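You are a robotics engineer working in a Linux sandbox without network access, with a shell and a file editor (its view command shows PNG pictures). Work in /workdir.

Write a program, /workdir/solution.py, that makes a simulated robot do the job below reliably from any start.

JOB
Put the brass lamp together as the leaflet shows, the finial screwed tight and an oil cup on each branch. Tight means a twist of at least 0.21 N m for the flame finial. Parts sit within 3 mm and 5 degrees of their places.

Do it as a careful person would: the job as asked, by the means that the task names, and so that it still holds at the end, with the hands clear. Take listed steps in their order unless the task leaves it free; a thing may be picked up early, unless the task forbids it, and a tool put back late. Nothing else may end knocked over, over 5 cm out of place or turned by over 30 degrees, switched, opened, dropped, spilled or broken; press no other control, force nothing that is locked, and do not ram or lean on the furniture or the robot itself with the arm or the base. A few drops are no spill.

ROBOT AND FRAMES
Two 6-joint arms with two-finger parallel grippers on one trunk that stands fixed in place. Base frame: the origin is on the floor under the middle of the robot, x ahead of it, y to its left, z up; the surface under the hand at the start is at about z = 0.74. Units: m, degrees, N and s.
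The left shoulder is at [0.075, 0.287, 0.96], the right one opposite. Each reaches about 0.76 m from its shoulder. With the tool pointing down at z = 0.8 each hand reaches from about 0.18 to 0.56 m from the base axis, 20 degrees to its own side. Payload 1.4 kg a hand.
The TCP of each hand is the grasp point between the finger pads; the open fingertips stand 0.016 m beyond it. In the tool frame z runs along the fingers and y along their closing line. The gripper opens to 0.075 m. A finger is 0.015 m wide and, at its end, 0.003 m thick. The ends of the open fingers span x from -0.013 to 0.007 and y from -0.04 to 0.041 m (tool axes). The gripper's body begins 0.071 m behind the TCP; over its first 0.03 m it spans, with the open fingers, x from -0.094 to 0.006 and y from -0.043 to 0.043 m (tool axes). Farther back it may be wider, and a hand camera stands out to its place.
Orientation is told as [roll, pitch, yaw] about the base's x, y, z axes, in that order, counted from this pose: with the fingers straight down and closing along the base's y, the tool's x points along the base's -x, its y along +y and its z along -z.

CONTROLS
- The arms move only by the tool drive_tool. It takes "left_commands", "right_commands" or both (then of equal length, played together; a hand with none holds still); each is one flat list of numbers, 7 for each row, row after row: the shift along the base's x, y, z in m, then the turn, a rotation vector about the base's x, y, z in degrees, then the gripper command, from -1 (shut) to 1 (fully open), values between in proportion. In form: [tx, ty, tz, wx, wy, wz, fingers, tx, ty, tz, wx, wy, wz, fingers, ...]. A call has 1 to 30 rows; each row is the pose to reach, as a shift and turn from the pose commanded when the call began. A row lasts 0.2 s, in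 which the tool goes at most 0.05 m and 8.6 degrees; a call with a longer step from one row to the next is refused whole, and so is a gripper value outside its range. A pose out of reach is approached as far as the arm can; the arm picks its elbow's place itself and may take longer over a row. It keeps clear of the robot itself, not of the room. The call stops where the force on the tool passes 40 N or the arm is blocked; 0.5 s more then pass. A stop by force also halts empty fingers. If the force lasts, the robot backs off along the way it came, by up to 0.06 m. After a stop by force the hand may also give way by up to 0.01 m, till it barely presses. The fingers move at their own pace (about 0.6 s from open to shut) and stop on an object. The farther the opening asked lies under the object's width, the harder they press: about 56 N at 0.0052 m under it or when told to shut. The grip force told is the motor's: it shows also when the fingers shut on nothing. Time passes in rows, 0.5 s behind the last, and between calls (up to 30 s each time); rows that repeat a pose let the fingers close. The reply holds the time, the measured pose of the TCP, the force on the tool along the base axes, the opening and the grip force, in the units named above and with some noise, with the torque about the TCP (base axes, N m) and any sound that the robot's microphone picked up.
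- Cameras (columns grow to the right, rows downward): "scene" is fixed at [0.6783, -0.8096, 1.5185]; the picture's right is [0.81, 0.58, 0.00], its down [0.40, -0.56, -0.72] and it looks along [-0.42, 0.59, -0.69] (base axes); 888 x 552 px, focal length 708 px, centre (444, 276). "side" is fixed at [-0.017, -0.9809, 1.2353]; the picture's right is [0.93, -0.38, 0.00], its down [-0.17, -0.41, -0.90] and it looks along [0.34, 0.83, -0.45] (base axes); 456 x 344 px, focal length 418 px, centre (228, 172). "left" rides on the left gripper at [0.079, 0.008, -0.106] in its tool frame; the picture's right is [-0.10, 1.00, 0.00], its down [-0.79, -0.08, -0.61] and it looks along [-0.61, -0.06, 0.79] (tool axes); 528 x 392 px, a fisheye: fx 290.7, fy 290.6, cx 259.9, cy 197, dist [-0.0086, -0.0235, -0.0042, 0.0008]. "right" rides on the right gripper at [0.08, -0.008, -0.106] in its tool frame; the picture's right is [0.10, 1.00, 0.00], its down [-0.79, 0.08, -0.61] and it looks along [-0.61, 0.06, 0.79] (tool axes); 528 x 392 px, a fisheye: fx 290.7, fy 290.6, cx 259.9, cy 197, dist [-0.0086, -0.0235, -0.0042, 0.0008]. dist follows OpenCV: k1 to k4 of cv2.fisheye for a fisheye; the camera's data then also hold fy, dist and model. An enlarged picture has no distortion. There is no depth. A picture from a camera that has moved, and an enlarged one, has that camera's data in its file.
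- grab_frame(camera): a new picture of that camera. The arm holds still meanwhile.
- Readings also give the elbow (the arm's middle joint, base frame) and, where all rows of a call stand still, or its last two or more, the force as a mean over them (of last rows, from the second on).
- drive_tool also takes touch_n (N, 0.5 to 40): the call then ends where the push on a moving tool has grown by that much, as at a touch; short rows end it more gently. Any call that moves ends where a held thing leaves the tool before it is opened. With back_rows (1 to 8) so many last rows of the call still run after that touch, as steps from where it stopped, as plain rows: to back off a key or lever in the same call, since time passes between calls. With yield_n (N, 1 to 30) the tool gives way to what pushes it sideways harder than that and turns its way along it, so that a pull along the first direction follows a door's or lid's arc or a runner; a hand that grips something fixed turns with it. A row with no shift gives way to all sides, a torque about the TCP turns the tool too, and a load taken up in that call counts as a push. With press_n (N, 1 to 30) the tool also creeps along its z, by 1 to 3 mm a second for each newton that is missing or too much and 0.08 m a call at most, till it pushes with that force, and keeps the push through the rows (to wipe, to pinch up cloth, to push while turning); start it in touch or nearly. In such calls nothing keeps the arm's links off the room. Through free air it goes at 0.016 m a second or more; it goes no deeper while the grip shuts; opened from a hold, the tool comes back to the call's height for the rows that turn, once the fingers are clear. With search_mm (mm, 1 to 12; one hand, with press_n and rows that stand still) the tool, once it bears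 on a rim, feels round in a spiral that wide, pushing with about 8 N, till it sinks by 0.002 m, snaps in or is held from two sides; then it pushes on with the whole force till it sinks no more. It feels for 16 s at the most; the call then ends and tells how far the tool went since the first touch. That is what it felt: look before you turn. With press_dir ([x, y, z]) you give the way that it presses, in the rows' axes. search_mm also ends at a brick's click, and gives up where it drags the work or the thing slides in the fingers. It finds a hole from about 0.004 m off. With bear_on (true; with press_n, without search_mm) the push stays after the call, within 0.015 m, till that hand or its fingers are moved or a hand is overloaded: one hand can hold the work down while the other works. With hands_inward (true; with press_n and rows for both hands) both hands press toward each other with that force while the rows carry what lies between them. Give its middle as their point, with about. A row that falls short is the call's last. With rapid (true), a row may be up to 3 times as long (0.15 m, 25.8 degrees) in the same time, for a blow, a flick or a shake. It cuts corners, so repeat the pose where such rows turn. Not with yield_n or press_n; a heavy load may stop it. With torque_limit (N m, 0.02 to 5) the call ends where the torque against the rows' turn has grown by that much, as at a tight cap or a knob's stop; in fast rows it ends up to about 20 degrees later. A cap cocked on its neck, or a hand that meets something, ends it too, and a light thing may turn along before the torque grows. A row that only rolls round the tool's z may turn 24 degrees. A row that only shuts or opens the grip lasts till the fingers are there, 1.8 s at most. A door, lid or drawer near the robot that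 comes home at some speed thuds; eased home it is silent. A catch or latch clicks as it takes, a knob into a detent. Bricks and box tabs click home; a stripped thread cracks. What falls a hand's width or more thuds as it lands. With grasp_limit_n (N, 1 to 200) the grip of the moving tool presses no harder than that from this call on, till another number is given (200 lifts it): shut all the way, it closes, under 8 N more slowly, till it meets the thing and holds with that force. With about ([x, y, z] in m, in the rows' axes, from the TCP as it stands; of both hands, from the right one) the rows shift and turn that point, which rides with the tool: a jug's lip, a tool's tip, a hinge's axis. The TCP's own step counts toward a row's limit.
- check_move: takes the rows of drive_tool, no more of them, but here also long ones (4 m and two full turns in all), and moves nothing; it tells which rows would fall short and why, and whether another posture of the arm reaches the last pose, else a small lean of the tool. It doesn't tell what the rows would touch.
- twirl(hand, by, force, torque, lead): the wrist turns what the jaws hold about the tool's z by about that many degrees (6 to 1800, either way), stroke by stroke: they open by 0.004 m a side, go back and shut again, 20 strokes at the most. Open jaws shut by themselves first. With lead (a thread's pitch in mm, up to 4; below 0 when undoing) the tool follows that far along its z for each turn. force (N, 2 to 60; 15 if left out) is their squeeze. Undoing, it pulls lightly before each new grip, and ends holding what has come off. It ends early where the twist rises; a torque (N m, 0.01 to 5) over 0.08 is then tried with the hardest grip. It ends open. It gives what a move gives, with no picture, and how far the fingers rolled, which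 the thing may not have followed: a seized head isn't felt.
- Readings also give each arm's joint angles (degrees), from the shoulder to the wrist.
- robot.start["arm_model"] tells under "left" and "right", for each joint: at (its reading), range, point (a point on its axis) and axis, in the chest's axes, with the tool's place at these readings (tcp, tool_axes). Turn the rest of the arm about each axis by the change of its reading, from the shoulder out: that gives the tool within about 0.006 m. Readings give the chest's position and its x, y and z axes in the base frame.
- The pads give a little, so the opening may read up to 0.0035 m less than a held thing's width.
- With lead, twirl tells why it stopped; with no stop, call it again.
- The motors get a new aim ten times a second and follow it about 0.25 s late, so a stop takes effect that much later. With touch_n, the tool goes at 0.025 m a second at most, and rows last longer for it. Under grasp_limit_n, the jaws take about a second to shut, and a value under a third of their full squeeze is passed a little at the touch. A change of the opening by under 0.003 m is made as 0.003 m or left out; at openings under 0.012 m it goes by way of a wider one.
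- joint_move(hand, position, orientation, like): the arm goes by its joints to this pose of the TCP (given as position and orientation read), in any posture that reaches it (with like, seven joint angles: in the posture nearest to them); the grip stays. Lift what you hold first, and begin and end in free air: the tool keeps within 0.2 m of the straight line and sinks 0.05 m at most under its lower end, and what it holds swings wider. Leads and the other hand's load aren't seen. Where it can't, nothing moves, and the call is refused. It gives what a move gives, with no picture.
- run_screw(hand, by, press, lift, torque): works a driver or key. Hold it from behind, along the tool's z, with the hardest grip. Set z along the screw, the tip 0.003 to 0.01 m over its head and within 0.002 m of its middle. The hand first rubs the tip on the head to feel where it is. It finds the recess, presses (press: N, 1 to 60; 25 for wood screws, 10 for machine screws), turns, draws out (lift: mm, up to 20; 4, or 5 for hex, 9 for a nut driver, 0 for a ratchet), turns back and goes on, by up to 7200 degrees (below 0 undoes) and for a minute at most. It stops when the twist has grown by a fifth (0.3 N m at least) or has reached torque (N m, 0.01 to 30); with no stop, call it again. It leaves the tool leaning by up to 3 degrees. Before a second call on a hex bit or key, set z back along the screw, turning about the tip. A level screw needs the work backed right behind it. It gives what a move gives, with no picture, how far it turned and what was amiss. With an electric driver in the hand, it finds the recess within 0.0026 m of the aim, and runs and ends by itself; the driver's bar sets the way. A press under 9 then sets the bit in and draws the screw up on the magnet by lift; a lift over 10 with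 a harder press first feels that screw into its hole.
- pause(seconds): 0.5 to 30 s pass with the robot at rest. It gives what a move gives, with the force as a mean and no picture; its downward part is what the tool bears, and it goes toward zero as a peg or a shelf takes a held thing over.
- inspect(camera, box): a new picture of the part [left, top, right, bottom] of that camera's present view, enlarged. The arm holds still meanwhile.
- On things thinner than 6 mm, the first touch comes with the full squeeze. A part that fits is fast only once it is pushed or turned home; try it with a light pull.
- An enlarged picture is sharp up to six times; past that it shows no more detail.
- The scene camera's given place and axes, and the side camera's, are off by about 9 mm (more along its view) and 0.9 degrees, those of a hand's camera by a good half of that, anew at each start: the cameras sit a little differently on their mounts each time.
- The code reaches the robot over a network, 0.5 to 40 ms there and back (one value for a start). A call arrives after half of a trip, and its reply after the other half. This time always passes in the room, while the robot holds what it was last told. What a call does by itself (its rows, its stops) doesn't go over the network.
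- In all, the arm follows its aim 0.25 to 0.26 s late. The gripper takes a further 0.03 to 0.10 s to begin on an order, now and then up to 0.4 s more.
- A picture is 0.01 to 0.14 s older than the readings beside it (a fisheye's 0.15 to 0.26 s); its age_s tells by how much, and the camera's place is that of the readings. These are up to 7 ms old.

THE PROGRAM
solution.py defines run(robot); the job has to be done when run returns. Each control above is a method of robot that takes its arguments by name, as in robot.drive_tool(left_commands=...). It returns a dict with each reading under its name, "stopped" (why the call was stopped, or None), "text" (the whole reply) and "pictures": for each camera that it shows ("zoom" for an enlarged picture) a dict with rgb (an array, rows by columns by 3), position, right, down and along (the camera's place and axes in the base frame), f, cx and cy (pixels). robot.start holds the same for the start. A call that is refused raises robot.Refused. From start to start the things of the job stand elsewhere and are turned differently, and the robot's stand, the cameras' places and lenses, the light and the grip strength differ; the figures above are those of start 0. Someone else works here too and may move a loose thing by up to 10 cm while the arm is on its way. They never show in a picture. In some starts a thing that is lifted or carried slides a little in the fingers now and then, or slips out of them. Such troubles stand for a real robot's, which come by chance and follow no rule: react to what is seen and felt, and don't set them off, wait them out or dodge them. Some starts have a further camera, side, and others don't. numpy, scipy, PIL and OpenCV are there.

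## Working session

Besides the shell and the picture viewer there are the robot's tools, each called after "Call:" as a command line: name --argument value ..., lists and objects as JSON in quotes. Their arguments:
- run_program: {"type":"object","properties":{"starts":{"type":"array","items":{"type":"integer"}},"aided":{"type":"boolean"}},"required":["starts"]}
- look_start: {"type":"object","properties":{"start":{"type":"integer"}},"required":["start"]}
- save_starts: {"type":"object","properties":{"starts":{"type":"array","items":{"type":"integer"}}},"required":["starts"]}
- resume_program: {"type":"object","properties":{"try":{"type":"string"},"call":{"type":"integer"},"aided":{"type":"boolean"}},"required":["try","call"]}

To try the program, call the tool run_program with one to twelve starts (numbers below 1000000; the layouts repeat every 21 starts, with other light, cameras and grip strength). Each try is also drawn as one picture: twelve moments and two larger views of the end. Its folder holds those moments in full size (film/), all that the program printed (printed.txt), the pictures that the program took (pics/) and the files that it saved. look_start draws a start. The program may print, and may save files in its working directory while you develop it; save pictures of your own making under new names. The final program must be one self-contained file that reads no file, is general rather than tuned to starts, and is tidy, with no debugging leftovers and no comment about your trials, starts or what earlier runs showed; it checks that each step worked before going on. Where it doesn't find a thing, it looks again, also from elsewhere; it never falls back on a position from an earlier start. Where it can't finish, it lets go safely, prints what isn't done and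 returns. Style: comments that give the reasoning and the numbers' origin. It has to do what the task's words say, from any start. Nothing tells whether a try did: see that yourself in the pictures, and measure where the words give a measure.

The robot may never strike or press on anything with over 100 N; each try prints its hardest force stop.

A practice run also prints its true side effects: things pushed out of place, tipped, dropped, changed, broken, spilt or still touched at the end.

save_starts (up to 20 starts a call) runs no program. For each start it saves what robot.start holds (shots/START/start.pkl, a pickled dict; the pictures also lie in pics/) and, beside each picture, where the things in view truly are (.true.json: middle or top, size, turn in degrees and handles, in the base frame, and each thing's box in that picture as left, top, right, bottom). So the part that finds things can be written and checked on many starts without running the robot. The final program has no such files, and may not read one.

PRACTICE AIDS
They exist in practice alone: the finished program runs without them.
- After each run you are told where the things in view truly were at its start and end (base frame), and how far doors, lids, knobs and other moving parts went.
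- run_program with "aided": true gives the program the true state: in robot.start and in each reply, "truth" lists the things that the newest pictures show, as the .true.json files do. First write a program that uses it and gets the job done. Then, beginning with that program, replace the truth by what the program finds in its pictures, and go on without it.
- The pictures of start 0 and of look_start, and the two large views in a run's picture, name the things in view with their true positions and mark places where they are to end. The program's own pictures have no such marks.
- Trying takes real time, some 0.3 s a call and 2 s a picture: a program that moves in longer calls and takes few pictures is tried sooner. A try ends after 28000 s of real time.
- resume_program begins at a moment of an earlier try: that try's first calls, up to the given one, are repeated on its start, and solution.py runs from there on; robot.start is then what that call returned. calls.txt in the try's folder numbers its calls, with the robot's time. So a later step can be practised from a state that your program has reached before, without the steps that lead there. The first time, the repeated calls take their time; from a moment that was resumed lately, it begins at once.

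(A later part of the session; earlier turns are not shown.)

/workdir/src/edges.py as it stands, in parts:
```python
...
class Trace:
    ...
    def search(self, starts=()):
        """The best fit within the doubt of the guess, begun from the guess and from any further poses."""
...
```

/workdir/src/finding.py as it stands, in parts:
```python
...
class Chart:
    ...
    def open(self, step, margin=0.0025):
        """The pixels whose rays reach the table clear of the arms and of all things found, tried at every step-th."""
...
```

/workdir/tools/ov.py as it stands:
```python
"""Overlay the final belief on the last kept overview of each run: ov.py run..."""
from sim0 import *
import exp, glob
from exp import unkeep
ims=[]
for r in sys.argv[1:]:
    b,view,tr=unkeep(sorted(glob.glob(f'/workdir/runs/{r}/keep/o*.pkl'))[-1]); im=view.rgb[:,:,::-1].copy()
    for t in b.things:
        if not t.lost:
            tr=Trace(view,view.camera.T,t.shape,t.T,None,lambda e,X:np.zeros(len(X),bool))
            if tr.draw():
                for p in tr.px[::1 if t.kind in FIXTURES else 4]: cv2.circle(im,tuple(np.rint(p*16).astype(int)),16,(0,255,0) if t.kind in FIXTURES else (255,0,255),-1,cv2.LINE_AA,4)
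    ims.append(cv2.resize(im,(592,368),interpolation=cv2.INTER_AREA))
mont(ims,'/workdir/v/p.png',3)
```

Call:
run_program --starts '[28,42,43,44,45,46,47,48,50,51]' --aided true

```text
start 28: the program ran to its end; ended at 60 s after 88 calls; force stops 0; side effects: none; picture: runs/026_start28/film.png
truly, at the start (base frame, m): lamp foot middle [0.451, 0.046, 0.849], turned -90.0 degrees; drip dish middle [0.547, 0.211, 0.75], turned 8.0 degrees; stout lamp stem middle [0.428, 0.201, 0.76], turned -97.0 degrees; branch ring middle [0.357, 0.25, 0.749], turned -97.0 degrees; slim lamp stem middle [0.375, 0.427, 0.765], turned 56.0 degrees; star oil bowl middle [0.513, 0.491, 0.753], turned 155.0 degrees; lamp bead middle [0.429, 0.378, 0.747], turned -85.0 degrees; lamp branch middle [0.348, 0.174, 0.748], turned -3.0 degrees; small oil cup middle [0.582, 0.074, 0.754], turned 126.0 degrees; lamp branch middle [0.317, -0.197, 0.748], turned -96.0 degrees; small oil cup middle [0.403, -0.185, 0.754], turned -36.0 degrees; lamp branch middle [0.725, -0.071, 0.748], turned -168.0 degrees; small oil cup middle [0.322, -0.015, 0.754], turned 161.0 degrees; lamp branch middle [0.407, -0.289, 0.748], turned 101.0 degrees; small oil cup middle [0.681, -0.191, 0.754], turned 90.0 degrees; flame finial middle [0.531, 0.363, 0.749], turned 166.0 degrees
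truly, at the end (base frame, m): lamp foot middle [0.451, 0.046, 0.849], turned -90.0 degrees; drip dish middle [0.547, 0.211, 0.75], turned 8.0 degrees; stout lamp stem middle [0.428, 0.201, 0.76], turned -97.0 degrees; branch ring middle [0.357, 0.25, 0.749], turned -97.0 degrees; slim lamp stem middle [0.375, 0.427, 0.765], turned 56.0 degrees; star oil bowl middle [0.513, 0.491, 0.753], turned 155.0 degrees; lamp bead middle [0.429, 0.378, 0.747], turned -85.0 degrees; lamp branch middle [0.348, 0.174, 0.748], turned -3.0 degrees; small oil cup middle [0.582, 0.074, 0.754], turned 126.0 degrees; lamp branch middle [0.317, -0.197, 0.748], turned -96.0 degrees; small oil cup middle [0.403, -0.185, 0.754], turned -36.0 degrees; lamp branch middle [0.725, -0.071, 0.748], turned -168.0 degrees; small oil cup middle [0.322, -0.015, 0.754], turned 161.0 degrees; lamp branch middle [0.407, -0.289, 0.748], turned 101.0 degrees; small oil cup middle [0.681, -0.191, 0.754], turned 90.0 degrees; flame finial middle [0.531, 0.363, 0.749], turned 166.0 degrees

start 42: the program ran to its end; ended at 60 s after 95 calls; force stops 0; side effects: none; picture: runs/026_start42/film.png
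truly, at the start (base frame, m): lamp foot middle [0.293, -0.113, 0.849], turned 173.0 degrees; drip dish middle [0.48, 0.073, 0.75], turned -162.0 degrees; stout lamp stem middle [0.252, 0.227, 0.76], turned -108.0 degrees; branch ring middle [0.364, 0.075, 0.749], turned 166.0 degrees; slim lamp stem middle [0.486, -0.074, 0.765], turned 49.0 degrees; star oil bowl middle [0.413, 0.248, 0.753], turned -13.0 degrees; lamp bead middle [0.301, 0.322, 0.747], turned 110.0 degrees; lamp branch middle [0.587, -0.21, 0.748], turned -106.0 degrees; small oil cup middle [0.49, -0.145, 0.754], turned -30.0 degrees; lamp branch middle [0.486, -0.243, 0.748], turned -54.0 degrees; small oil cup middle [0.239, -0.256, 0.754], turned 56.0 degrees; lamp branch middle [0.335, -0.224, 0.753], turned 179.0 degrees; small oil cup middle [0.29, -0.555, 0.754], turned 54.0 degrees; lamp branch middle [0.547, -0.363, 0.748], turned -45.0 degrees; small oil cup middle [0.239, -0.427, 0.754], turned -44.0 degrees; flame finial middle [0.514, 0.255, 0.749], turned 170.0 degrees
truly, at the end (base frame, m): lamp foot middle [0.293, -0.113, 0.849], turned 173.0 degrees; drip dish middle [0.48, 0.073, 0.75], turned -162.0 degrees; stout lamp stem middle [0.252, 0.227, 0.76], turned -108.0 degrees; branch ring middle [0.364, 0.075, 0.749], turned 166.0 degrees; slim lamp stem middle [0.486, -0.074, 0.765], turned 49.0 degrees; star oil bowl middle [0.413, 0.248, 0.753], turned -13.0 degrees; lamp bead middle [0.301, 0.322, 0.747], turned 110.0 degrees; lamp branch middle [0.587, -0.21, 0.748], turned -106.0 degrees; small oil cup middle [0.49, -0.145, 0.754], turned -30.0 degrees; lamp branch middle [0.486, -0.243, 0.748], turned -54.0 degrees; small oil cup middle [0.239, -0.256, 0.754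], turned 56.0 degrees; lamp branch middle [0.335, -0.224, 0.753], turned 179.0 degrees; small oil cup middle [0.29, -0.555, 0.754], turned 54.0 degrees; lamp branch middle [0.547, -0.363, 0.748], turned -45.0 degrees; small oil cup middle [0.239, -0.427, 0.754], turned -44.0 degrees; flame finial middle [0.514, 0.255, 0.749], turned 170.0 degrees

start 43: the program ran to its end; ended at 55 s after 72 calls; force stops 0; side effects: none; picture: runs/026_start43/film.png
truly, at the start (base frame, m): lamp foot middle [0.501, 0.038, 0.849], turned 75.0 degrees; drip dish middle [0.513, 0.278, 0.75], turned -7.0 degrees; stout lamp stem middle [0.365, 0.032, 0.76], turned 136.0 degrees; branch ring middle [0.361, 0.117, 0.749], turned 176.0 degrees; slim lamp stem middle [0.383, 0.296, 0.765], turned 48.0 degrees; star oil bowl middle [0.59, 0.423, 0.753], turned 38.0 degrees; lamp bead middle [0.444, 0.377, 0.747], turned -165.0 degrees; lamp branch middle [0.393, 0.206, 0.748], turned -4.0 degrees; small oil cup middle [0.708, 0.046, 0.754], turned 167.0 degrees; lamp branch middle [0.419, -0.264, 0.748], turned -1.0 degrees; small oil cup middle [0.648, -0.328, 0.754], turned -159.0 degrees; lamp branch middle [0.513, -0.171, 0.767], turned 10.0 degrees; small oil cup middle [0.382, -0.393, 0.754], turned 1.0 degrees; lamp branch middle [0.432, -0.183, 0.748], turned -159.0 degrees; small oil cup middle [0.376, -0.113, 0.754], turned -179.0 degrees; flame finial middle [0.7, -0.185, 0.749], turned -1.0 degrees
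truly, at the end (base frame, m): lamp foot middle [0.501, 0.038, 0.849], turned 75.0 degrees; drip dish middle [0.513, 0.278, 0.75], turned -7.0 degrees; stout lamp stem middle [0.365, 0.032, 0.76], turned 136.0 degrees; branch ring middle [0.361, 0.117, 0.749], turned 176.0 degrees; slim lamp stem middle [0.383, 0.296, 0.765], turned 48.0 degrees; star oil bowl middle [0.59, 0.423, 0.753], turned 38.0 degrees; lamp bead middle [0.444, 0.377, 0.747], turned -165.0 degrees; lamp branch middle [0.393, 0.206, 0.748], turned -4.0 degrees; small oil cup middle [0.708, 0.046, 0.754], turned 167.0 degrees; lamp branch middle [0.419, -0.264, 0.748], turned -1.0 degrees; small oil cup middle [0.648, -0.328, 0.754], turned -159.0 degrees; lamp branch middle [0.513, -0.171, 0.767], turned 10.0 degrees; small oil cup middle [0.382, -0.393, 0.754], turned 1.0 degrees; lamp branch middle [0.432, -0.183, 0.748], turned -159.0 degrees; small oil cup middle [0.376, -0.113, 0.754], turned -179.0 degrees; flame finial middle [0.7, -0.185, 0.749], turned -1.0 degrees

start 44: the program ran to its end; ended at 58 s after 76 calls; force stops 0; side effects: none; picture: runs/026_start44/film.png
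truly, at the start (base frame, m): lamp foot middle [0.45, 0.09, 0.849], turned -90.0 degrees; drip dish middle [0.529, 0.25, 0.75], turned 16.0 degrees; stout lamp stem middle [0.422, 0.359, 0.76], turned -62.0 degrees; branch ring middle [0.405, 0.276, 0.749], turned -38.0 degrees; slim lamp stem middle [0.325, 0.237, 0.765], turned -41.0 degrees; star oil bowl middle [0.548, 0.407, 0.753], turned -98.0 degrees; lamp bead middle [0.332, 0.382, 0.747], turned -39.0 degrees; lamp branch middle [0.337, -0.277, 0.748], turned 28.0 degrees; small oil cup middle [0.62, -0.257, 0.754], turned 172.0 degrees; lamp branch middle [0.439, -0.253, 0.748], turned -2.0 degrees; small oil cup middle [0.583, 0.056, 0.754], turned -63.0 degrees; lamp branch middle [0.343, 0.073, 0.748], turned -93.0 degrees; small oil cup middle [0.336, -0.183, 0.754], turned -86.0 degrees; lamp branch middle [0.389, -0.095, 0.748], turned 131.0 degrees; small oil cup middle [0.727, -0.041, 0.754], turned -44.0 degrees; flame finial middle [0.64, 0.14, 0.749], turned 178.0 degrees
truly, at the end (base frame, m): lamp foot middle [0.45, 0.09, 0.849], turned -90.0 degrees; drip dish middle [0.529, 0.25, 0.75], turned 16.0 degrees; stout lamp stem middle [0.422, 0.359, 0.76], turned -62.0 degrees; branch ring middle [0.405, 0.276, 0.749], turned -38.0 degrees; slim lamp stem middle [0.325, 0.237, 0.765], turned -41.0 degrees; star oil bowl middle [0.548, 0.407, 0.753], turned -98.0 degrees; lamp bead middle [0.332, 0.382, 0.747], turned -39.0 degrees; lamp branch middle [0.337, -0.277, 0.748], turned 28.0 degrees; small oil cup middle [0.62, -0.257, 0.754], turned 172.0 degrees; lamp branch middle [0.439, -0.253, 0.748], turned -2.0 degrees; small oil cup middle [0.583, 0.056, 0.754], turned -63.0 degrees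; lamp branch middle [0.343, 0.073, 0.748], turned -93.0 degrees; small oil cup middle [0.336, -0.183, 0.754], turned -86.0 degrees; lamp branch middle [0.389, -0.095, 0.748], turned 131.0 degrees; small oil cup middle [0.727, -0.041, 0.754], turned -44.0 degrees; flame finial middle [0.64, 0.14, 0.749], turned 178.0 degrees

start 45: the program ran to its end; ended at 57 s after 78 calls; force stops 0; side effects: none; picture: runs/026_start45/film.png
truly, at the start (base frame, m): lamp foot middle [0.388, -0.106, 0.849], turned -93.0 degrees; drip dish middle [0.544, 0.038, 0.75], turned 101.0 degrees; stout lamp stem middle [0.269, 0.068, 0.76], turned -4.0 degrees; branch ring middle [0.423, 0.243, 0.749], turned -14.0 degrees; slim lamp stem middle [0.562, 0.239, 0.765], turned -179.0 degrees; star oil bowl middle [0.378, 0.083, 0.753], turned 62.0 degrees; lamp bead middle [0.337, 0.239, 0.747], turned 76.0 degrees; lamp branch middle [0.537, -0.107, 0.748], turned 19.0 degrees; small oil cup middle [0.255, -0.103, 0.754], turned -10.0 degrees; lamp branch middle [0.425, -0.348, 0.767], turned 39.0 degrees; small oil cup middle [0.287, -0.303, 0.754], turned -62.0 degrees; lamp branch middle [0.515, -0.454, 0.748], turned 174.0 degrees; small oil cup middle [0.359, -0.522, 0.754], turned 75.0 degrees; lamp branch middle [0.299, -0.413, 0.748], turned -30.0 degrees; small oil cup middle [0.571, -0.264, 0.754], turned 66.0 degrees; flame finial middle [0.311, -0.229, 0.749], turned -97.0 degrees
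truly, at the end (base frame, m): lamp foot middle [0.388, -0.106, 0.849], turned -93.0 degrees; drip dish middle [0.544, 0.038, 0.75], turned 101.0 degrees; stout lamp stem middle [0.269, 0.068, 0.76], turned -4.0 degrees; branch ring middle [0.423, 0.243, 0.749], turned -14.0 degrees; slim lamp stem middle [0.562, 0.239, 0.765], turned -179.0 degrees; star oil bowl middle [0.378, 0.083, 0.753], turned 62.0 degrees; lamp bead middle [0.337, 0.239, 0.747], turned 76.0 degrees; lamp branch middle [0.537, -0.107, 0.748], turned 19.0 degrees; small oil cup middle [0.255, -0.103, 0.754], turned -10.0 degrees; lamp branch middle [0.425, -0.348, 0.767], turned 39.0 degrees; small oil cup middle [0.287, -0.303, 0.754], turned -62.0 degrees; lamp branch middle [0.515, -0.454, 0.748], turned 174.0 degrees; small oil cup middle [0.359, -0.522, 0.754], turned 75.0 degrees; lamp branch middle [0.299, -0.413, 0.748], turned -30.0 degrees; small oil cup middle [0.571, -0.264, 0.754], turned 66.0 degrees; flame finial middle [0.311, -0.229, 0.749], turned -97.0 degrees

start 46: the program ran to its end; ended at 56 s after 74 calls; force stops 0; side effects: none; picture: runs/026_start46/film.png
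truly, at the start (base frame, m): lamp foot middle [0.485, 0.042, 0.849], turned -89.0 degrees; drip dish middle [0.575, 0.21, 0.75], turned -90.0 degrees; stout lamp stem middle [0.47, 0.204, 0.76], turned -175.0 degrees; branch ring middle [0.66, 0.374, 0.749], turned 115.0 degrees; slim lamp stem middle [0.411, 0.316, 0.765], turned -130.0 degrees; star oil bowl middle [0.492, 0.448, 0.753], turned 81.0 degrees; lamp bead middle [0.414, 0.267, 0.747], turned 5.0 degrees; lamp branch middle [0.417, -0.278, 0.748], turned 111.0 degrees; small oil cup middle [0.404, 0.164, 0.754], turned 85.0 degrees; lamp branch middle [0.63, -0.128, 0.767], turned -126.0 degrees; small oil cup middle [0.45, -0.137, 0.754], turned -101.0 degrees; lamp branch middle [0.39, -0.108, 0.748], turned -125.0 degrees; small oil cup middle [0.542, -0.36, 0.754], turned 14.0 degrees; lamp branch middle [0.724, -0.007, 0.748], turned -59.0 degrees; small oil cup middle [0.455, -0.425, 0.754], turned -8.0 degrees; flame finial middle [0.692, 0.201, 0.749], turned 95.0 degrees
truly, at the end (base frame, m): lamp foot middle [0.485, 0.042, 0.849], turned -89.0 degrees; drip dish middle [0.575, 0.21, 0.75], turned -90.0 degrees; stout lamp stem middle [0.47, 0.204, 0.76], turned -175.0 degrees; branch ring middle [0.66, 0.374, 0.749], turned 115.0 degrees; slim lamp stem middle [0.411, 0.316, 0.765], turned -130.0 degrees; star oil bowl middle [0.492, 0.448, 0.753], turned 81.0 degrees; lamp bead middle [0.414, 0.267, 0.747], turned 5.0 degrees; lamp branch middle [0.417, -0.278, 0.748], turned 111.0 degrees; small oil cup middle [0.404, 0.164, 0.754], turned 85.0 degrees; lamp branch middle [0.63, -0.128, 0.767], turned -126.0 degrees; small oil cup middle [0.45, -0.137, 0.754], turned -101.0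 degrees; lamp branch middle [0.39, -0.108, 0.748], turned -125.0 degrees; small oil cup middle [0.542, -0.36, 0.754], turned 14.0 degrees; lamp branch middle [0.724, -0.007, 0.748], turned -59.0 degrees; small oil cup middle [0.455, -0.425, 0.754], turned -8.0 degrees; flame finial middle [0.692, 0.201, 0.749], turned 95.0 degrees

start 47: the program ran to its end; ended at 55 s after 72 calls; force stops 0; side effects: none; picture: runs/026_start47/film.png
truly, at the start (base frame, m): lamp foot middle [0.528, 0.065, 0.849], turned -97.0 degrees; drip dish middle [0.485, 0.224, 0.75], turned -100.0 degrees; stout lamp stem middle [0.345, 0.487, 0.76], turned 14.0 degrees; branch ring middle [0.317, 0.06, 0.749], turned -8.0 degrees; slim lamp stem middle [0.341, 0.228, 0.765], turned -113.0 degrees; star oil bowl middle [0.437, 0.486, 0.753], turned -176.0 degrees; lamp bead middle [0.624, 0.316, 0.747], turned -127.0 degrees; lamp branch middle [0.588, -0.31, 0.748], turned 19.0 degrees; small oil cup middle [0.463, -0.362, 0.754], turned -148.0 degrees; lamp branch middle [0.47, -0.176, 0.767], turned -10.0 degrees; small oil cup middle [0.399, 0.091, 0.754], turned 98.0 degrees; lamp branch middle [0.635, -0.07, 0.753], turned 11.0 degrees; small oil cup middle [0.348, -0.201, 0.754], turned -109.0 degrees; lamp branch middle [0.345, -0.056, 0.748], turned 129.0 degrees; small oil cup middle [0.41, -0.084, 0.754], turned 33.0 degrees; flame finial middle [0.615, 0.206, 0.749], turned -76.0 degrees
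truly, at the end (base frame, m): lamp foot middle [0.528, 0.065, 0.849], turned -97.0 degrees; drip dish middle [0.485, 0.224, 0.75], turned -100.0 degrees; stout lamp stem middle [0.345, 0.487, 0.76], turned 14.0 degrees; branch ring middle [0.317, 0.06, 0.749], turned -8.0 degrees; slim lamp stem middle [0.341, 0.228, 0.765], turned -113.0 degrees; star oil bowl middle [0.437, 0.486, 0.753], turned -176.0 degrees; lamp bead middle [0.624, 0.316, 0.747], turned -127.0 degrees; lamp branch middle [0.588, -0.31, 0.748], turned 19.0 degrees; small oil cup middle [0.463, -0.362, 0.754], turned -148.0 degrees; lamp branch middle [0.47, -0.176, 0.767], turned -10.0 degrees; small oil cup middle [0.399, 0.091, 0.754], turned 98.0 degrees; lamp branch middle [0.635, -0.07, 0.753], turned 11.0 degrees; small oil cup middle [0.348, -0.201, 0.754], turned -109.0 degrees; lamp branch middle [0.345, -0.056, 0.748], turned 129.0 degrees; small oil cup middle [0.41, -0.084, 0.754], turned 33.0 degrees; flame finial middle [0.615, 0.206, 0.749], turned -76.0 degrees

start 48: the program ran to its end; ended at 56 s after 81 calls; force stops 0; side effects: none; picture: runs/026_start48/film.png
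truly, at the start (base frame, m): lamp foot middle [0.45, -0.11, 0.849], turned -90.0 degrees; drip dish middle [0.611, 0.067, 0.75], turned -108.0 degrees; stout lamp stem middle [0.459, 0.131, 0.76], turned 8.0 degrees; branch ring middle [0.434, 0.024, 0.749], turned 163.0 degrees; slim lamp stem middle [0.32, -0.113, 0.765], turned 141.0 degrees; star oil bowl middle [0.612, 0.201, 0.753], turned 96.0 degrees; lamp bead middle [0.383, 0.299, 0.747], turned -9.0 degrees; lamp branch middle [0.415, -0.444, 0.753], turned -96.0 degrees; small oil cup middle [0.324, -0.256, 0.754], turned -5.0 degrees; lamp branch middle [0.631, -0.234, 0.748], turned -163.0 degrees; small oil cup middle [0.354, -0.333, 0.754], turned 67.0 degrees; lamp branch middle [0.335, -0.48, 0.748], turned 72.0 degrees; small oil cup middle [0.4, -0.254, 0.754], turned -13.0 degrees; lamp branch middle [0.668, -0.344, 0.748], turned 91.0 degrees; small oil cup middle [0.592, -0.168, 0.754], turned 173.0 degrees; flame finial middle [0.598, -0.049, 0.749], turned -118.0 degrees
truly, at the end (base frame, m): lamp foot middle [0.45, -0.11, 0.849], turned -90.0 degrees; drip dish middle [0.611, 0.067, 0.75], turned -108.0 degrees; stout lamp stem middle [0.459, 0.131, 0.76], turned 8.0 degrees; branch ring middle [0.434, 0.024, 0.749], turned 163.0 degrees; slim lamp stem middle [0.32, -0.113, 0.765], turned 141.0 degrees; star oil bowl middle [0.612, 0.201, 0.753], turned 96.0 degrees; lamp bead middle [0.383, 0.299, 0.747], turned -9.0 degrees; lamp branch middle [0.415, -0.444, 0.753], turned -96.0 degrees; small oil cup middle [0.324, -0.256, 0.754], turned -5.0 degrees; lamp branch middle [0.631, -0.234, 0.748], turned -163.0 degrees; small oil cup middle [0.354, -0.333, 0.754], turned 67.0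 degrees; lamp branch middle [0.335, -0.48, 0.748], turned 72.0 degrees; small oil cup middle [0.4, -0.254, 0.754], turned -13.0 degrees; lamp branch middle [0.668, -0.344, 0.748], turned 91.0 degrees; small oil cup middle [0.592, -0.168, 0.754], turned 173.0 degrees; flame finial middle [0.598, -0.049, 0.749], turned -118.0 degrees

start 50: the program ran to its end; ended at 55 s after 76 calls; force stops 0; side effects: none; picture: runs/026_start50/film.png
truly, at the start (base frame, m): lamp foot middle [0.486, -0.028, 0.849], turned -88.0 degrees; drip dish middle [0.49, 0.217, 0.75], turned -116.0 degrees; stout lamp stem middle [0.468, 0.325, 0.76], turned -76.0 degrees; branch ring middle [0.367, 0.143, 0.749], turned -175.0 degrees; slim lamp stem middle [0.414, 0.349, 0.765], turned -171.0 degrees; star oil bowl middle [0.574, 0.367, 0.753], turned 142.0 degrees; lamp bead middle [0.377, 0.271, 0.747], turned -69.0 degrees; lamp branch middle [0.648, 0.11, 0.748], turned 118.0 degrees; small oil cup middle [0.353, -0.177, 0.754], turned 64.0 degrees; lamp branch middle [0.65, -0.259, 0.748], turned 57.0 degrees; small oil cup middle [0.347, -0.428, 0.754], turned 114.0 degrees; lamp branch middle [0.495, -0.264, 0.768], turned 1.0 degrees; small oil cup middle [0.376, -0.303, 0.754], turned -77.0 degrees; lamp branch middle [0.528, -0.335, 0.767], turned 32.0 degrees; small oil cup middle [0.519, -0.418, 0.754], turned 86.0 degrees; flame finial middle [0.632, -0.096, 0.749], turned -28.0 degrees
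truly, at the end (base frame, m): lamp foot middle [0.486, -0.028, 0.849], turned -88.0 degrees; drip dish middle [0.49, 0.217, 0.75], turned -116.0 degrees; stout lamp stem middle [0.468, 0.325, 0.76], turned -76.0 degrees; branch ring middle [0.367, 0.143, 0.749], turned -175.0 degrees; slim lamp stem middle [0.414, 0.349, 0.765], turned -171.0 degrees; star oil bowl middle [0.574, 0.367, 0.753], turned 142.0 degrees; lamp bead middle [0.377, 0.271, 0.747], turned -69.0 degrees; lamp branch middle [0.648, 0.11, 0.748], turned 118.0 degrees; small oil cup middle [0.353, -0.177, 0.754], turned 64.0 degrees; lamp branch middle [0.65, -0.259, 0.748], turned 57.0 degrees; small oil cup middle [0.347, -0.428, 0.754], turned 114.0 degrees; lamp branch middle [0.495, -0.264, 0.768], turned 1.0 degrees; small oil cup middle [0.376, -0.303, 0.754], turned -77.0 degrees; lamp branch middle [0.528, -0.335, 0.767], turned 32.0 degrees; small oil cup middle [0.519, -0.418, 0.754], turned 86.0 degrees; flame finial middle [0.632, -0.096, 0.749], turned -28.0 degrees

start 51: the program ran to its end; ended at 56 s after 74 calls; force stops 0; side effects: none; picture: runs/026_start51/film.png
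truly, at the start (base frame, m): lamp foot middle [0.35, -0.11, 0.849], turned -90.0 degrees; drip dish middle [0.384, 0.051, 0.75], turned -87.0 degrees; stout lamp stem middle [0.523, 0.017, 0.76], turned -88.0 degrees; branch ring middle [0.347, 0.328, 0.749], turned 170.0 degrees; slim lamp stem middle [0.218, 0.209, 0.765], turned 93.0 degrees; star oil bowl middle [0.418, 0.193, 0.753], turned -173.0 degrees; lamp bead middle [0.275, 0.128, 0.747], turned 129.0 degrees; lamp branch middle [0.267, 0.033, 0.748], turned -80.0 degrees; small oil cup middle [0.481, -0.054, 0.754], turned -64.0 degrees; lamp branch middle [0.444, -0.384, 0.767], turned -130.0 degrees; small oil cup middle [0.512, -0.492, 0.754], turned -101.0 degrees; lamp branch middle [0.235, -0.113, 0.748], turned -109.0 degrees; small oil cup middle [0.527, -0.145, 0.754], turned 5.0 degrees; lamp branch middle [0.388, -0.576, 0.748], turned 7.0 degrees; small oil cup middle [0.263, -0.374, 0.754], turned 129.0 degrees; flame finial middle [0.53, -0.308, 0.749], turned -111.0 degrees
truly, at the end (base frame, m): lamp foot middle [0.35, -0.11, 0.849], turned -90.0 degrees; drip dish middle [0.384, 0.051, 0.75], turned -87.0 degrees; stout lamp stem middle [0.523, 0.017, 0.76], turned -88.0 degrees; branch ring middle [0.347, 0.328, 0.749], turned 170.0 degrees; slim lamp stem middle [0.218, 0.209, 0.765], turned 93.0 degrees; star oil bowl middle [0.418, 0.193, 0.753], turned -173.0 degrees; lamp bead middle [0.275, 0.128, 0.747], turned 129.0 degrees; lamp branch middle [0.267, 0.033, 0.748], turned -80.0 degrees; small oil cup middle [0.481, -0.054, 0.754], turned -64.0 degrees; lamp branch middle [0.444, -0.384, 0.767], turned -130.0 degrees; small oil cup middle [0.512, -0.492, 0.754],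 turned -101.0 degrees; lamp branch middle [0.235, -0.113, 0.748], turned -109.0 degrees; small oil cup middle [0.527, -0.145, 0.754], turned 5.0 degrees; lamp branch middle [0.388, -0.576, 0.748], turned 7.0 degrees; small oil cup middle [0.263, -0.374, 0.754], turned 129.0 degrees; flame finial middle [0.53, -0.308, 0.749], turned -111.0 degrees
```

```bash
cd /workdir; for d in runs/026_*; do echo "$d $(grep -c 'AUDIT.* ok' $d/log.txt) ok; $(grep -E 'WRONG|LOST|MISSING|CRASH|SHORT' $d/log.txt | cut -c1-60 | tr '\n' '|') $(grep -E 'SURVEY|fixture|END' $d/log.txt | cut -c6- | cut -d'[' -f1 | sed 's/SURVEY//;s/fixture//' | tr '\n' ' ')"; done; cd tools; python3 ov.py $(cd ../runs; ls -d 026_* | head -9)
```

```text
runs/026_start28 16 ok;   37 FOUND slim scene WRONG slim d [-12.9  30.    0. ] yaw -|  72 MISSING branch side [ 40.8 -28.9  74.9]|  72 MISSING branch side [ 31.6 -19.6  74.8]|  74 FOUND branch side WRONG branch d [104.3 -50.2   1.2] ya|  81 MISSING branch scene [ 82.9 -12.2  74.9]|  left 4  right 4  scene 4  side 4  leaflet 7.71   block 4.55   scene 4 END 26.69 140.05 203 
runs/026_start42 16 ok;   51 MISSING finial left [50.6 24.8 75.1]|  left 1  right 4  scene 4  side 4  leaflet 7.63   block 2.45  END 26.24 153.16 172 
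runs/026_start43 16 ok;   left 4  right 4  scene 4  side 4  leaflet 5.78   block 3.2  END 21.57 127.16 188 
runs/026_start44 16 ok;   left 4  right 4  scene 4  side 4  leaflet 5.13   block 4.41  END 25.54 139.75 179 
runs/026_start45 16 ok;   23 FOUND dish scene WRONG dish d [31.   6.8  0. ] yaw 0 up|  24 FOUND stout scene WRONG stout d [32.9 11.9 -0. ] yaw 0 |  25 FOUND ring scene WRONG ring d [36.5  7.6  0. ] yaw -1 u|  26 FOUND bowl scene WRONG bowl d [37.1  8.4  0. ] yaw -1 u|  35 FOUND slim scene WRONG slim d [31.1  5.  -0. ] yaw -0 u|  37 FOUND bead scene WRONG bead d [31.6  8.8  0. ] yaw 0 up|  left 4  right 4  scene 4  side 4  leaflet 7.76   block 4.02  END 24.44 134.24 174 
runs/026_start46 16 ok;   left 4  right 4  scene 4  side 1  leaflet 5.66   block 3.28  END 23.58 131.74 184 
runs/026_start47 16 ok;   left 4  right 4  scene 4  side 4  leaflet 7.52   block 4.11  END 22.46 117.78 199 
runs/026_start48 16 ok;   left 4  right 4  scene 4  side 4  leaflet 6.12   block 4.77  END 22.53 127.77 207 
runs/026_start50 16 ok;   left 4  right 4  scene 4  side 4  leaflet 7.47   block 3.99  END 21.8 129.7 166 
runs/026_start51 16 ok;   left 4  right 4  scene 4  side 4  leaflet 7.08   block 3.8  END 22.19 125.1 180 
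```

View /workdir/v/p.png

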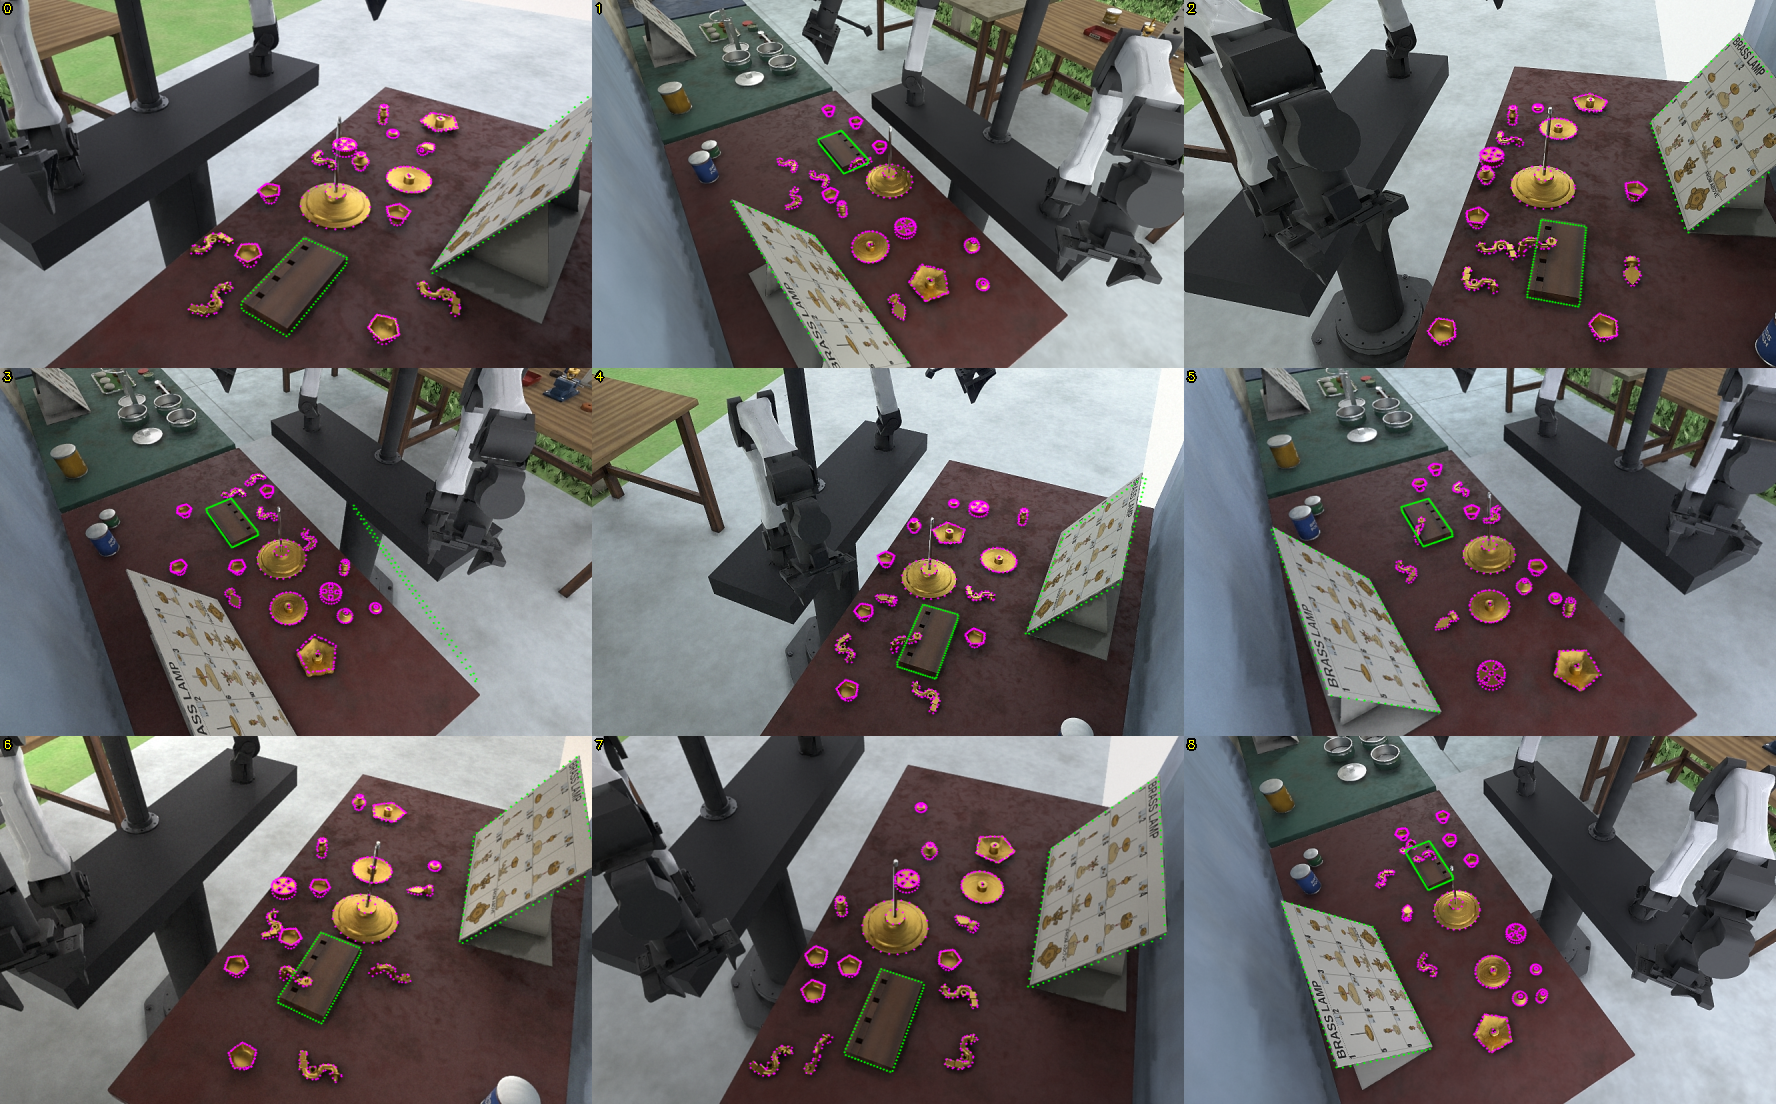

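```bash
cd /workdir; python3 - <<'E'
import glob,re,collections
R=collections.defaultdict(list)
for f in glob.glob('runs/026_*/log.txt')+glob.glob('runs/025_*/log.txt'):
    L=open(f).read().split('\n')
    for i,l in enumerate(L):
        if ' FOUND ' in l and 'block' not in l and 'leaflet' not in l:
            w=l.split(); m=re.search(r'q (\S+) sur (\S+) share (\S+)',L[i-1])
            d=[float(x) for x in re.search(r'd \[([^\]]*)\]',l).group(1).split()]
            bad=(w[4]=='WRONG' and (w[5]!=w[2] or max(map(abs,d))>45))
            g=[x.split() for x in L[i-17:i] if 'guess '+w[2] in x and x.split()[0]==w[0]]
            bonus=max(g,key=lambda x:float(x[-2])+float(x[-3]))[-3]
            R[('BAD ' if bad else 'ok ')+w[3]].append((float(m.group(1))+float(bonus),w[2],m.group(1),bonus,m.group(3)))
for k in sorted(R):
    v=sorted(R[k]); print(k,len(v),[' '.join(x[1:]) for x in (v[-9:] if 'BAD' in k else v[:7])])
E
```

```text
Traceback (most recent call last):
  File "<stdin>", line 11, in <module>
ValueError: max() iterable argument is empty
```

```bash
cd /workdir; python3 - <<'E'
import glob,re,collections
R=collections.defaultdict(list)
for f in glob.glob('runs/026_*/log.txt')+glob.glob('runs/025_*/log.txt'):
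    L=open(f).read().split('\n')
    for i,l in enumerate(L):
        if ' FOUND ' in l and 'block' not in l and 'leaflet' not in l:
            w=l.split(); m=re.search(r'q (\S+) sur (\S+) share (\S+)',L[i-1])
            d=[float(x) for x in re.search(r'd \[([^\]]*)\]',l).group(1).split()]
            bad=(w[4]=='WRONG' and (w[5]!=w[2] or max(map(abs,d))>45))
            g=[x.split() for x in L[max(i-18,0):i] if 'guess '+w[2] in x and x.split()[0]==w[0]]
            bonus=max(g,key=lambda x:float(x[-2])+float(x[-3]))[-3]
            R[('BAD ' if bad else 'ok ')+w[3]].append((float(m.group(1))+float(bonus),w[2],m.group(1),bonus,m.group(3)))
for k in sorted(R):
    v=sorted(R[k]); print(k,len(v),[' '.join(x[1:]) for x in (v[-9:] if 'BAD' in k else v[:7])])
E
```

```text
BAD side 9 ['branch 0.77 -0.14 1.00', 'dish 0.78 -0.15 1.00', 'slim 0.76 -0.13 1.00', 'bead 0.76 -0.09 1.00', 'branch 0.77 -0.1 1.00', 'cup 0.82 -0.06 1.00', 'cup 0.89 -0.11 0.98', 'cup 0.86 -0.05 1.00', 'finial 0.93 -0.12 1.00']
ok left 17 ['bowl 0.78 -0.13 1.00', 'finial 0.78 -0.01 1.00', 'bowl 0.93 -0.15 1.00', 'foot 0.84 -0.06 1.00', 'branch 0.89 -0.07 1.00', 'branch 0.91 -0.09 1.00', 'bowl 0.91 -0.08 1.00']
ok right 4 ['bowl 0.71 -0.04 1.00', 'bowl 0.91 -0.06 1.00', 'finial 0.93 -0.04 1.00', 'slim 0.96 -0.01 1.00']
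ok scene 199 ['bowl 0.69 -0.07 0.97', 'bowl 0.71 -0.06 1.00', 'dish 0.73 -0.08 1.00', 'bowl 0.70 -0.03 1.00', 'cup 0.70 -0.02 1.00', 'bowl 0.75 -0.05 1.00', 'branch 0.83 -0.12 0.91']
ok side 15 ['branch 0.95 -0.15 0.90', 'branch 0.88 -0.05 1.00', 'bowl 0.88 -0.02 1.00', 'bowl 0.95 -0.09 1.00', 'branch 0.91 -0.05 1.00', 'branch 0.96 -0.1 1.00', 'branch 0.97 -0.11 1.00']
```

```bash
cd /workdir; for s in 1 4 2; do grep -E "seated" runs/024_start$s/log.txt | cut -c6-70 | sed 's/seated//' | tr '\n' ';'; echo; done; grep -h "TROUBLE" runs/024_start*/log.txt | cut -c6-90 | sort | uniq -c
```

```text
 [1 0 1 1] [-0.3  0.  -0.2] 0.12; [0 0 1 1] [-0.1 -0.3 -0.4] 0.24; [0 0 1 1] [-0.2  0.3 -0.3] 0.13; [1 0 1 1] [-0.4 -0.5 -0.3] 0.3; [1 1 1 1] [-0.1  0.4 -0. ] 3.38; [1 0 1 1] [ 0.3 -0.2 -0.1] 3.58; [1 1 1 1] [-0.3 -0.4 -0.3] 3.06; [1 0 1 0] [-0.2  0.  -0.6] 3.14; [0 0 1 1] [-1.2  0.5 -0.1] 0.22; [ 1  1 -1  1] [-1.3 -0.   0.2] 0.1; [1 1 1 1] [-0.3  0.1  8.2] 0.28;
 [1 0 1 1] [-0.3  0.4 -0.1] 0.22; [0 1 1 1] [-0.4  0.6 -0.3] 0.25; [1 0 1 1] [-0.4  0.  -0.2] 0.07; [1 0 1 1] [-0.1  0.4 -0.2] 0.24; [1 1 1 1] [-0.3 -0.2  0.1] 3.39; [1 1 1 1] [ 0.5  0.2 -0.2] 3.49; [1 1 1 1] [ 0.3 -0.  -0.2] 3.41; [1 0 1 1] [-0.2 -0.2 -0.2] 3.31; [1 0 1 1] [-0.4  0.  -0.6] 0.35; [1 1 1 1] [ 0.2  0.5 -0.2] 0.39; [1 1 1 1] [ 0.  -0.1  7.7] 0.14; [1 1 1 1] [-0.5 -0.4 -0.3] 0.65; [1 1 1 1] [ 0.1 -1.  -0.4] 0.44; [1 1 1 1] [-0.1  0.3  0.1] 0.14;
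 [0 0 1 1] [-0.1  0.  -0.5] 0.22; [1 0 1 1] [ 0.1  0.3 -0.6] 0.16; [0 0 1 1] [-0.2  0.2 -0.7] 0.17; [0 1 1 1] [ 0.   0.1 -0.5] 0.16; [1 1 1 1] [ 0.2  0.9 -0.7] 2.3; [1 1 1 1] [-0.2  0.2 -0.5] 3.72;
      1 TROUBLE a pose is out of the left arm's reach
      1 TROUBLE a pose is out of the right arm's reach
      2 TROUBLE in recovery no free way for the left arm
      1 TROUBLE in recovery no free way for the right arm
      2 TROUBLE in recovery the right arm was stopped or fell short
      1 TROUBLE no free way for the left arm
      2 TROUBLE no free way for the right arm
      1 TROUBLE the branch is not in the fingers as it should be
      6 TROUBLE the branch is not where it was
     14 TROUBLE the cup is not where it was
      1 TROUBLE the dish does not go on
      2 TROUBLE the fingers missed the branch
      1 TROUBLE the finial is not where it was
      3 TROUBLE the right arm was stopped or fell short
```

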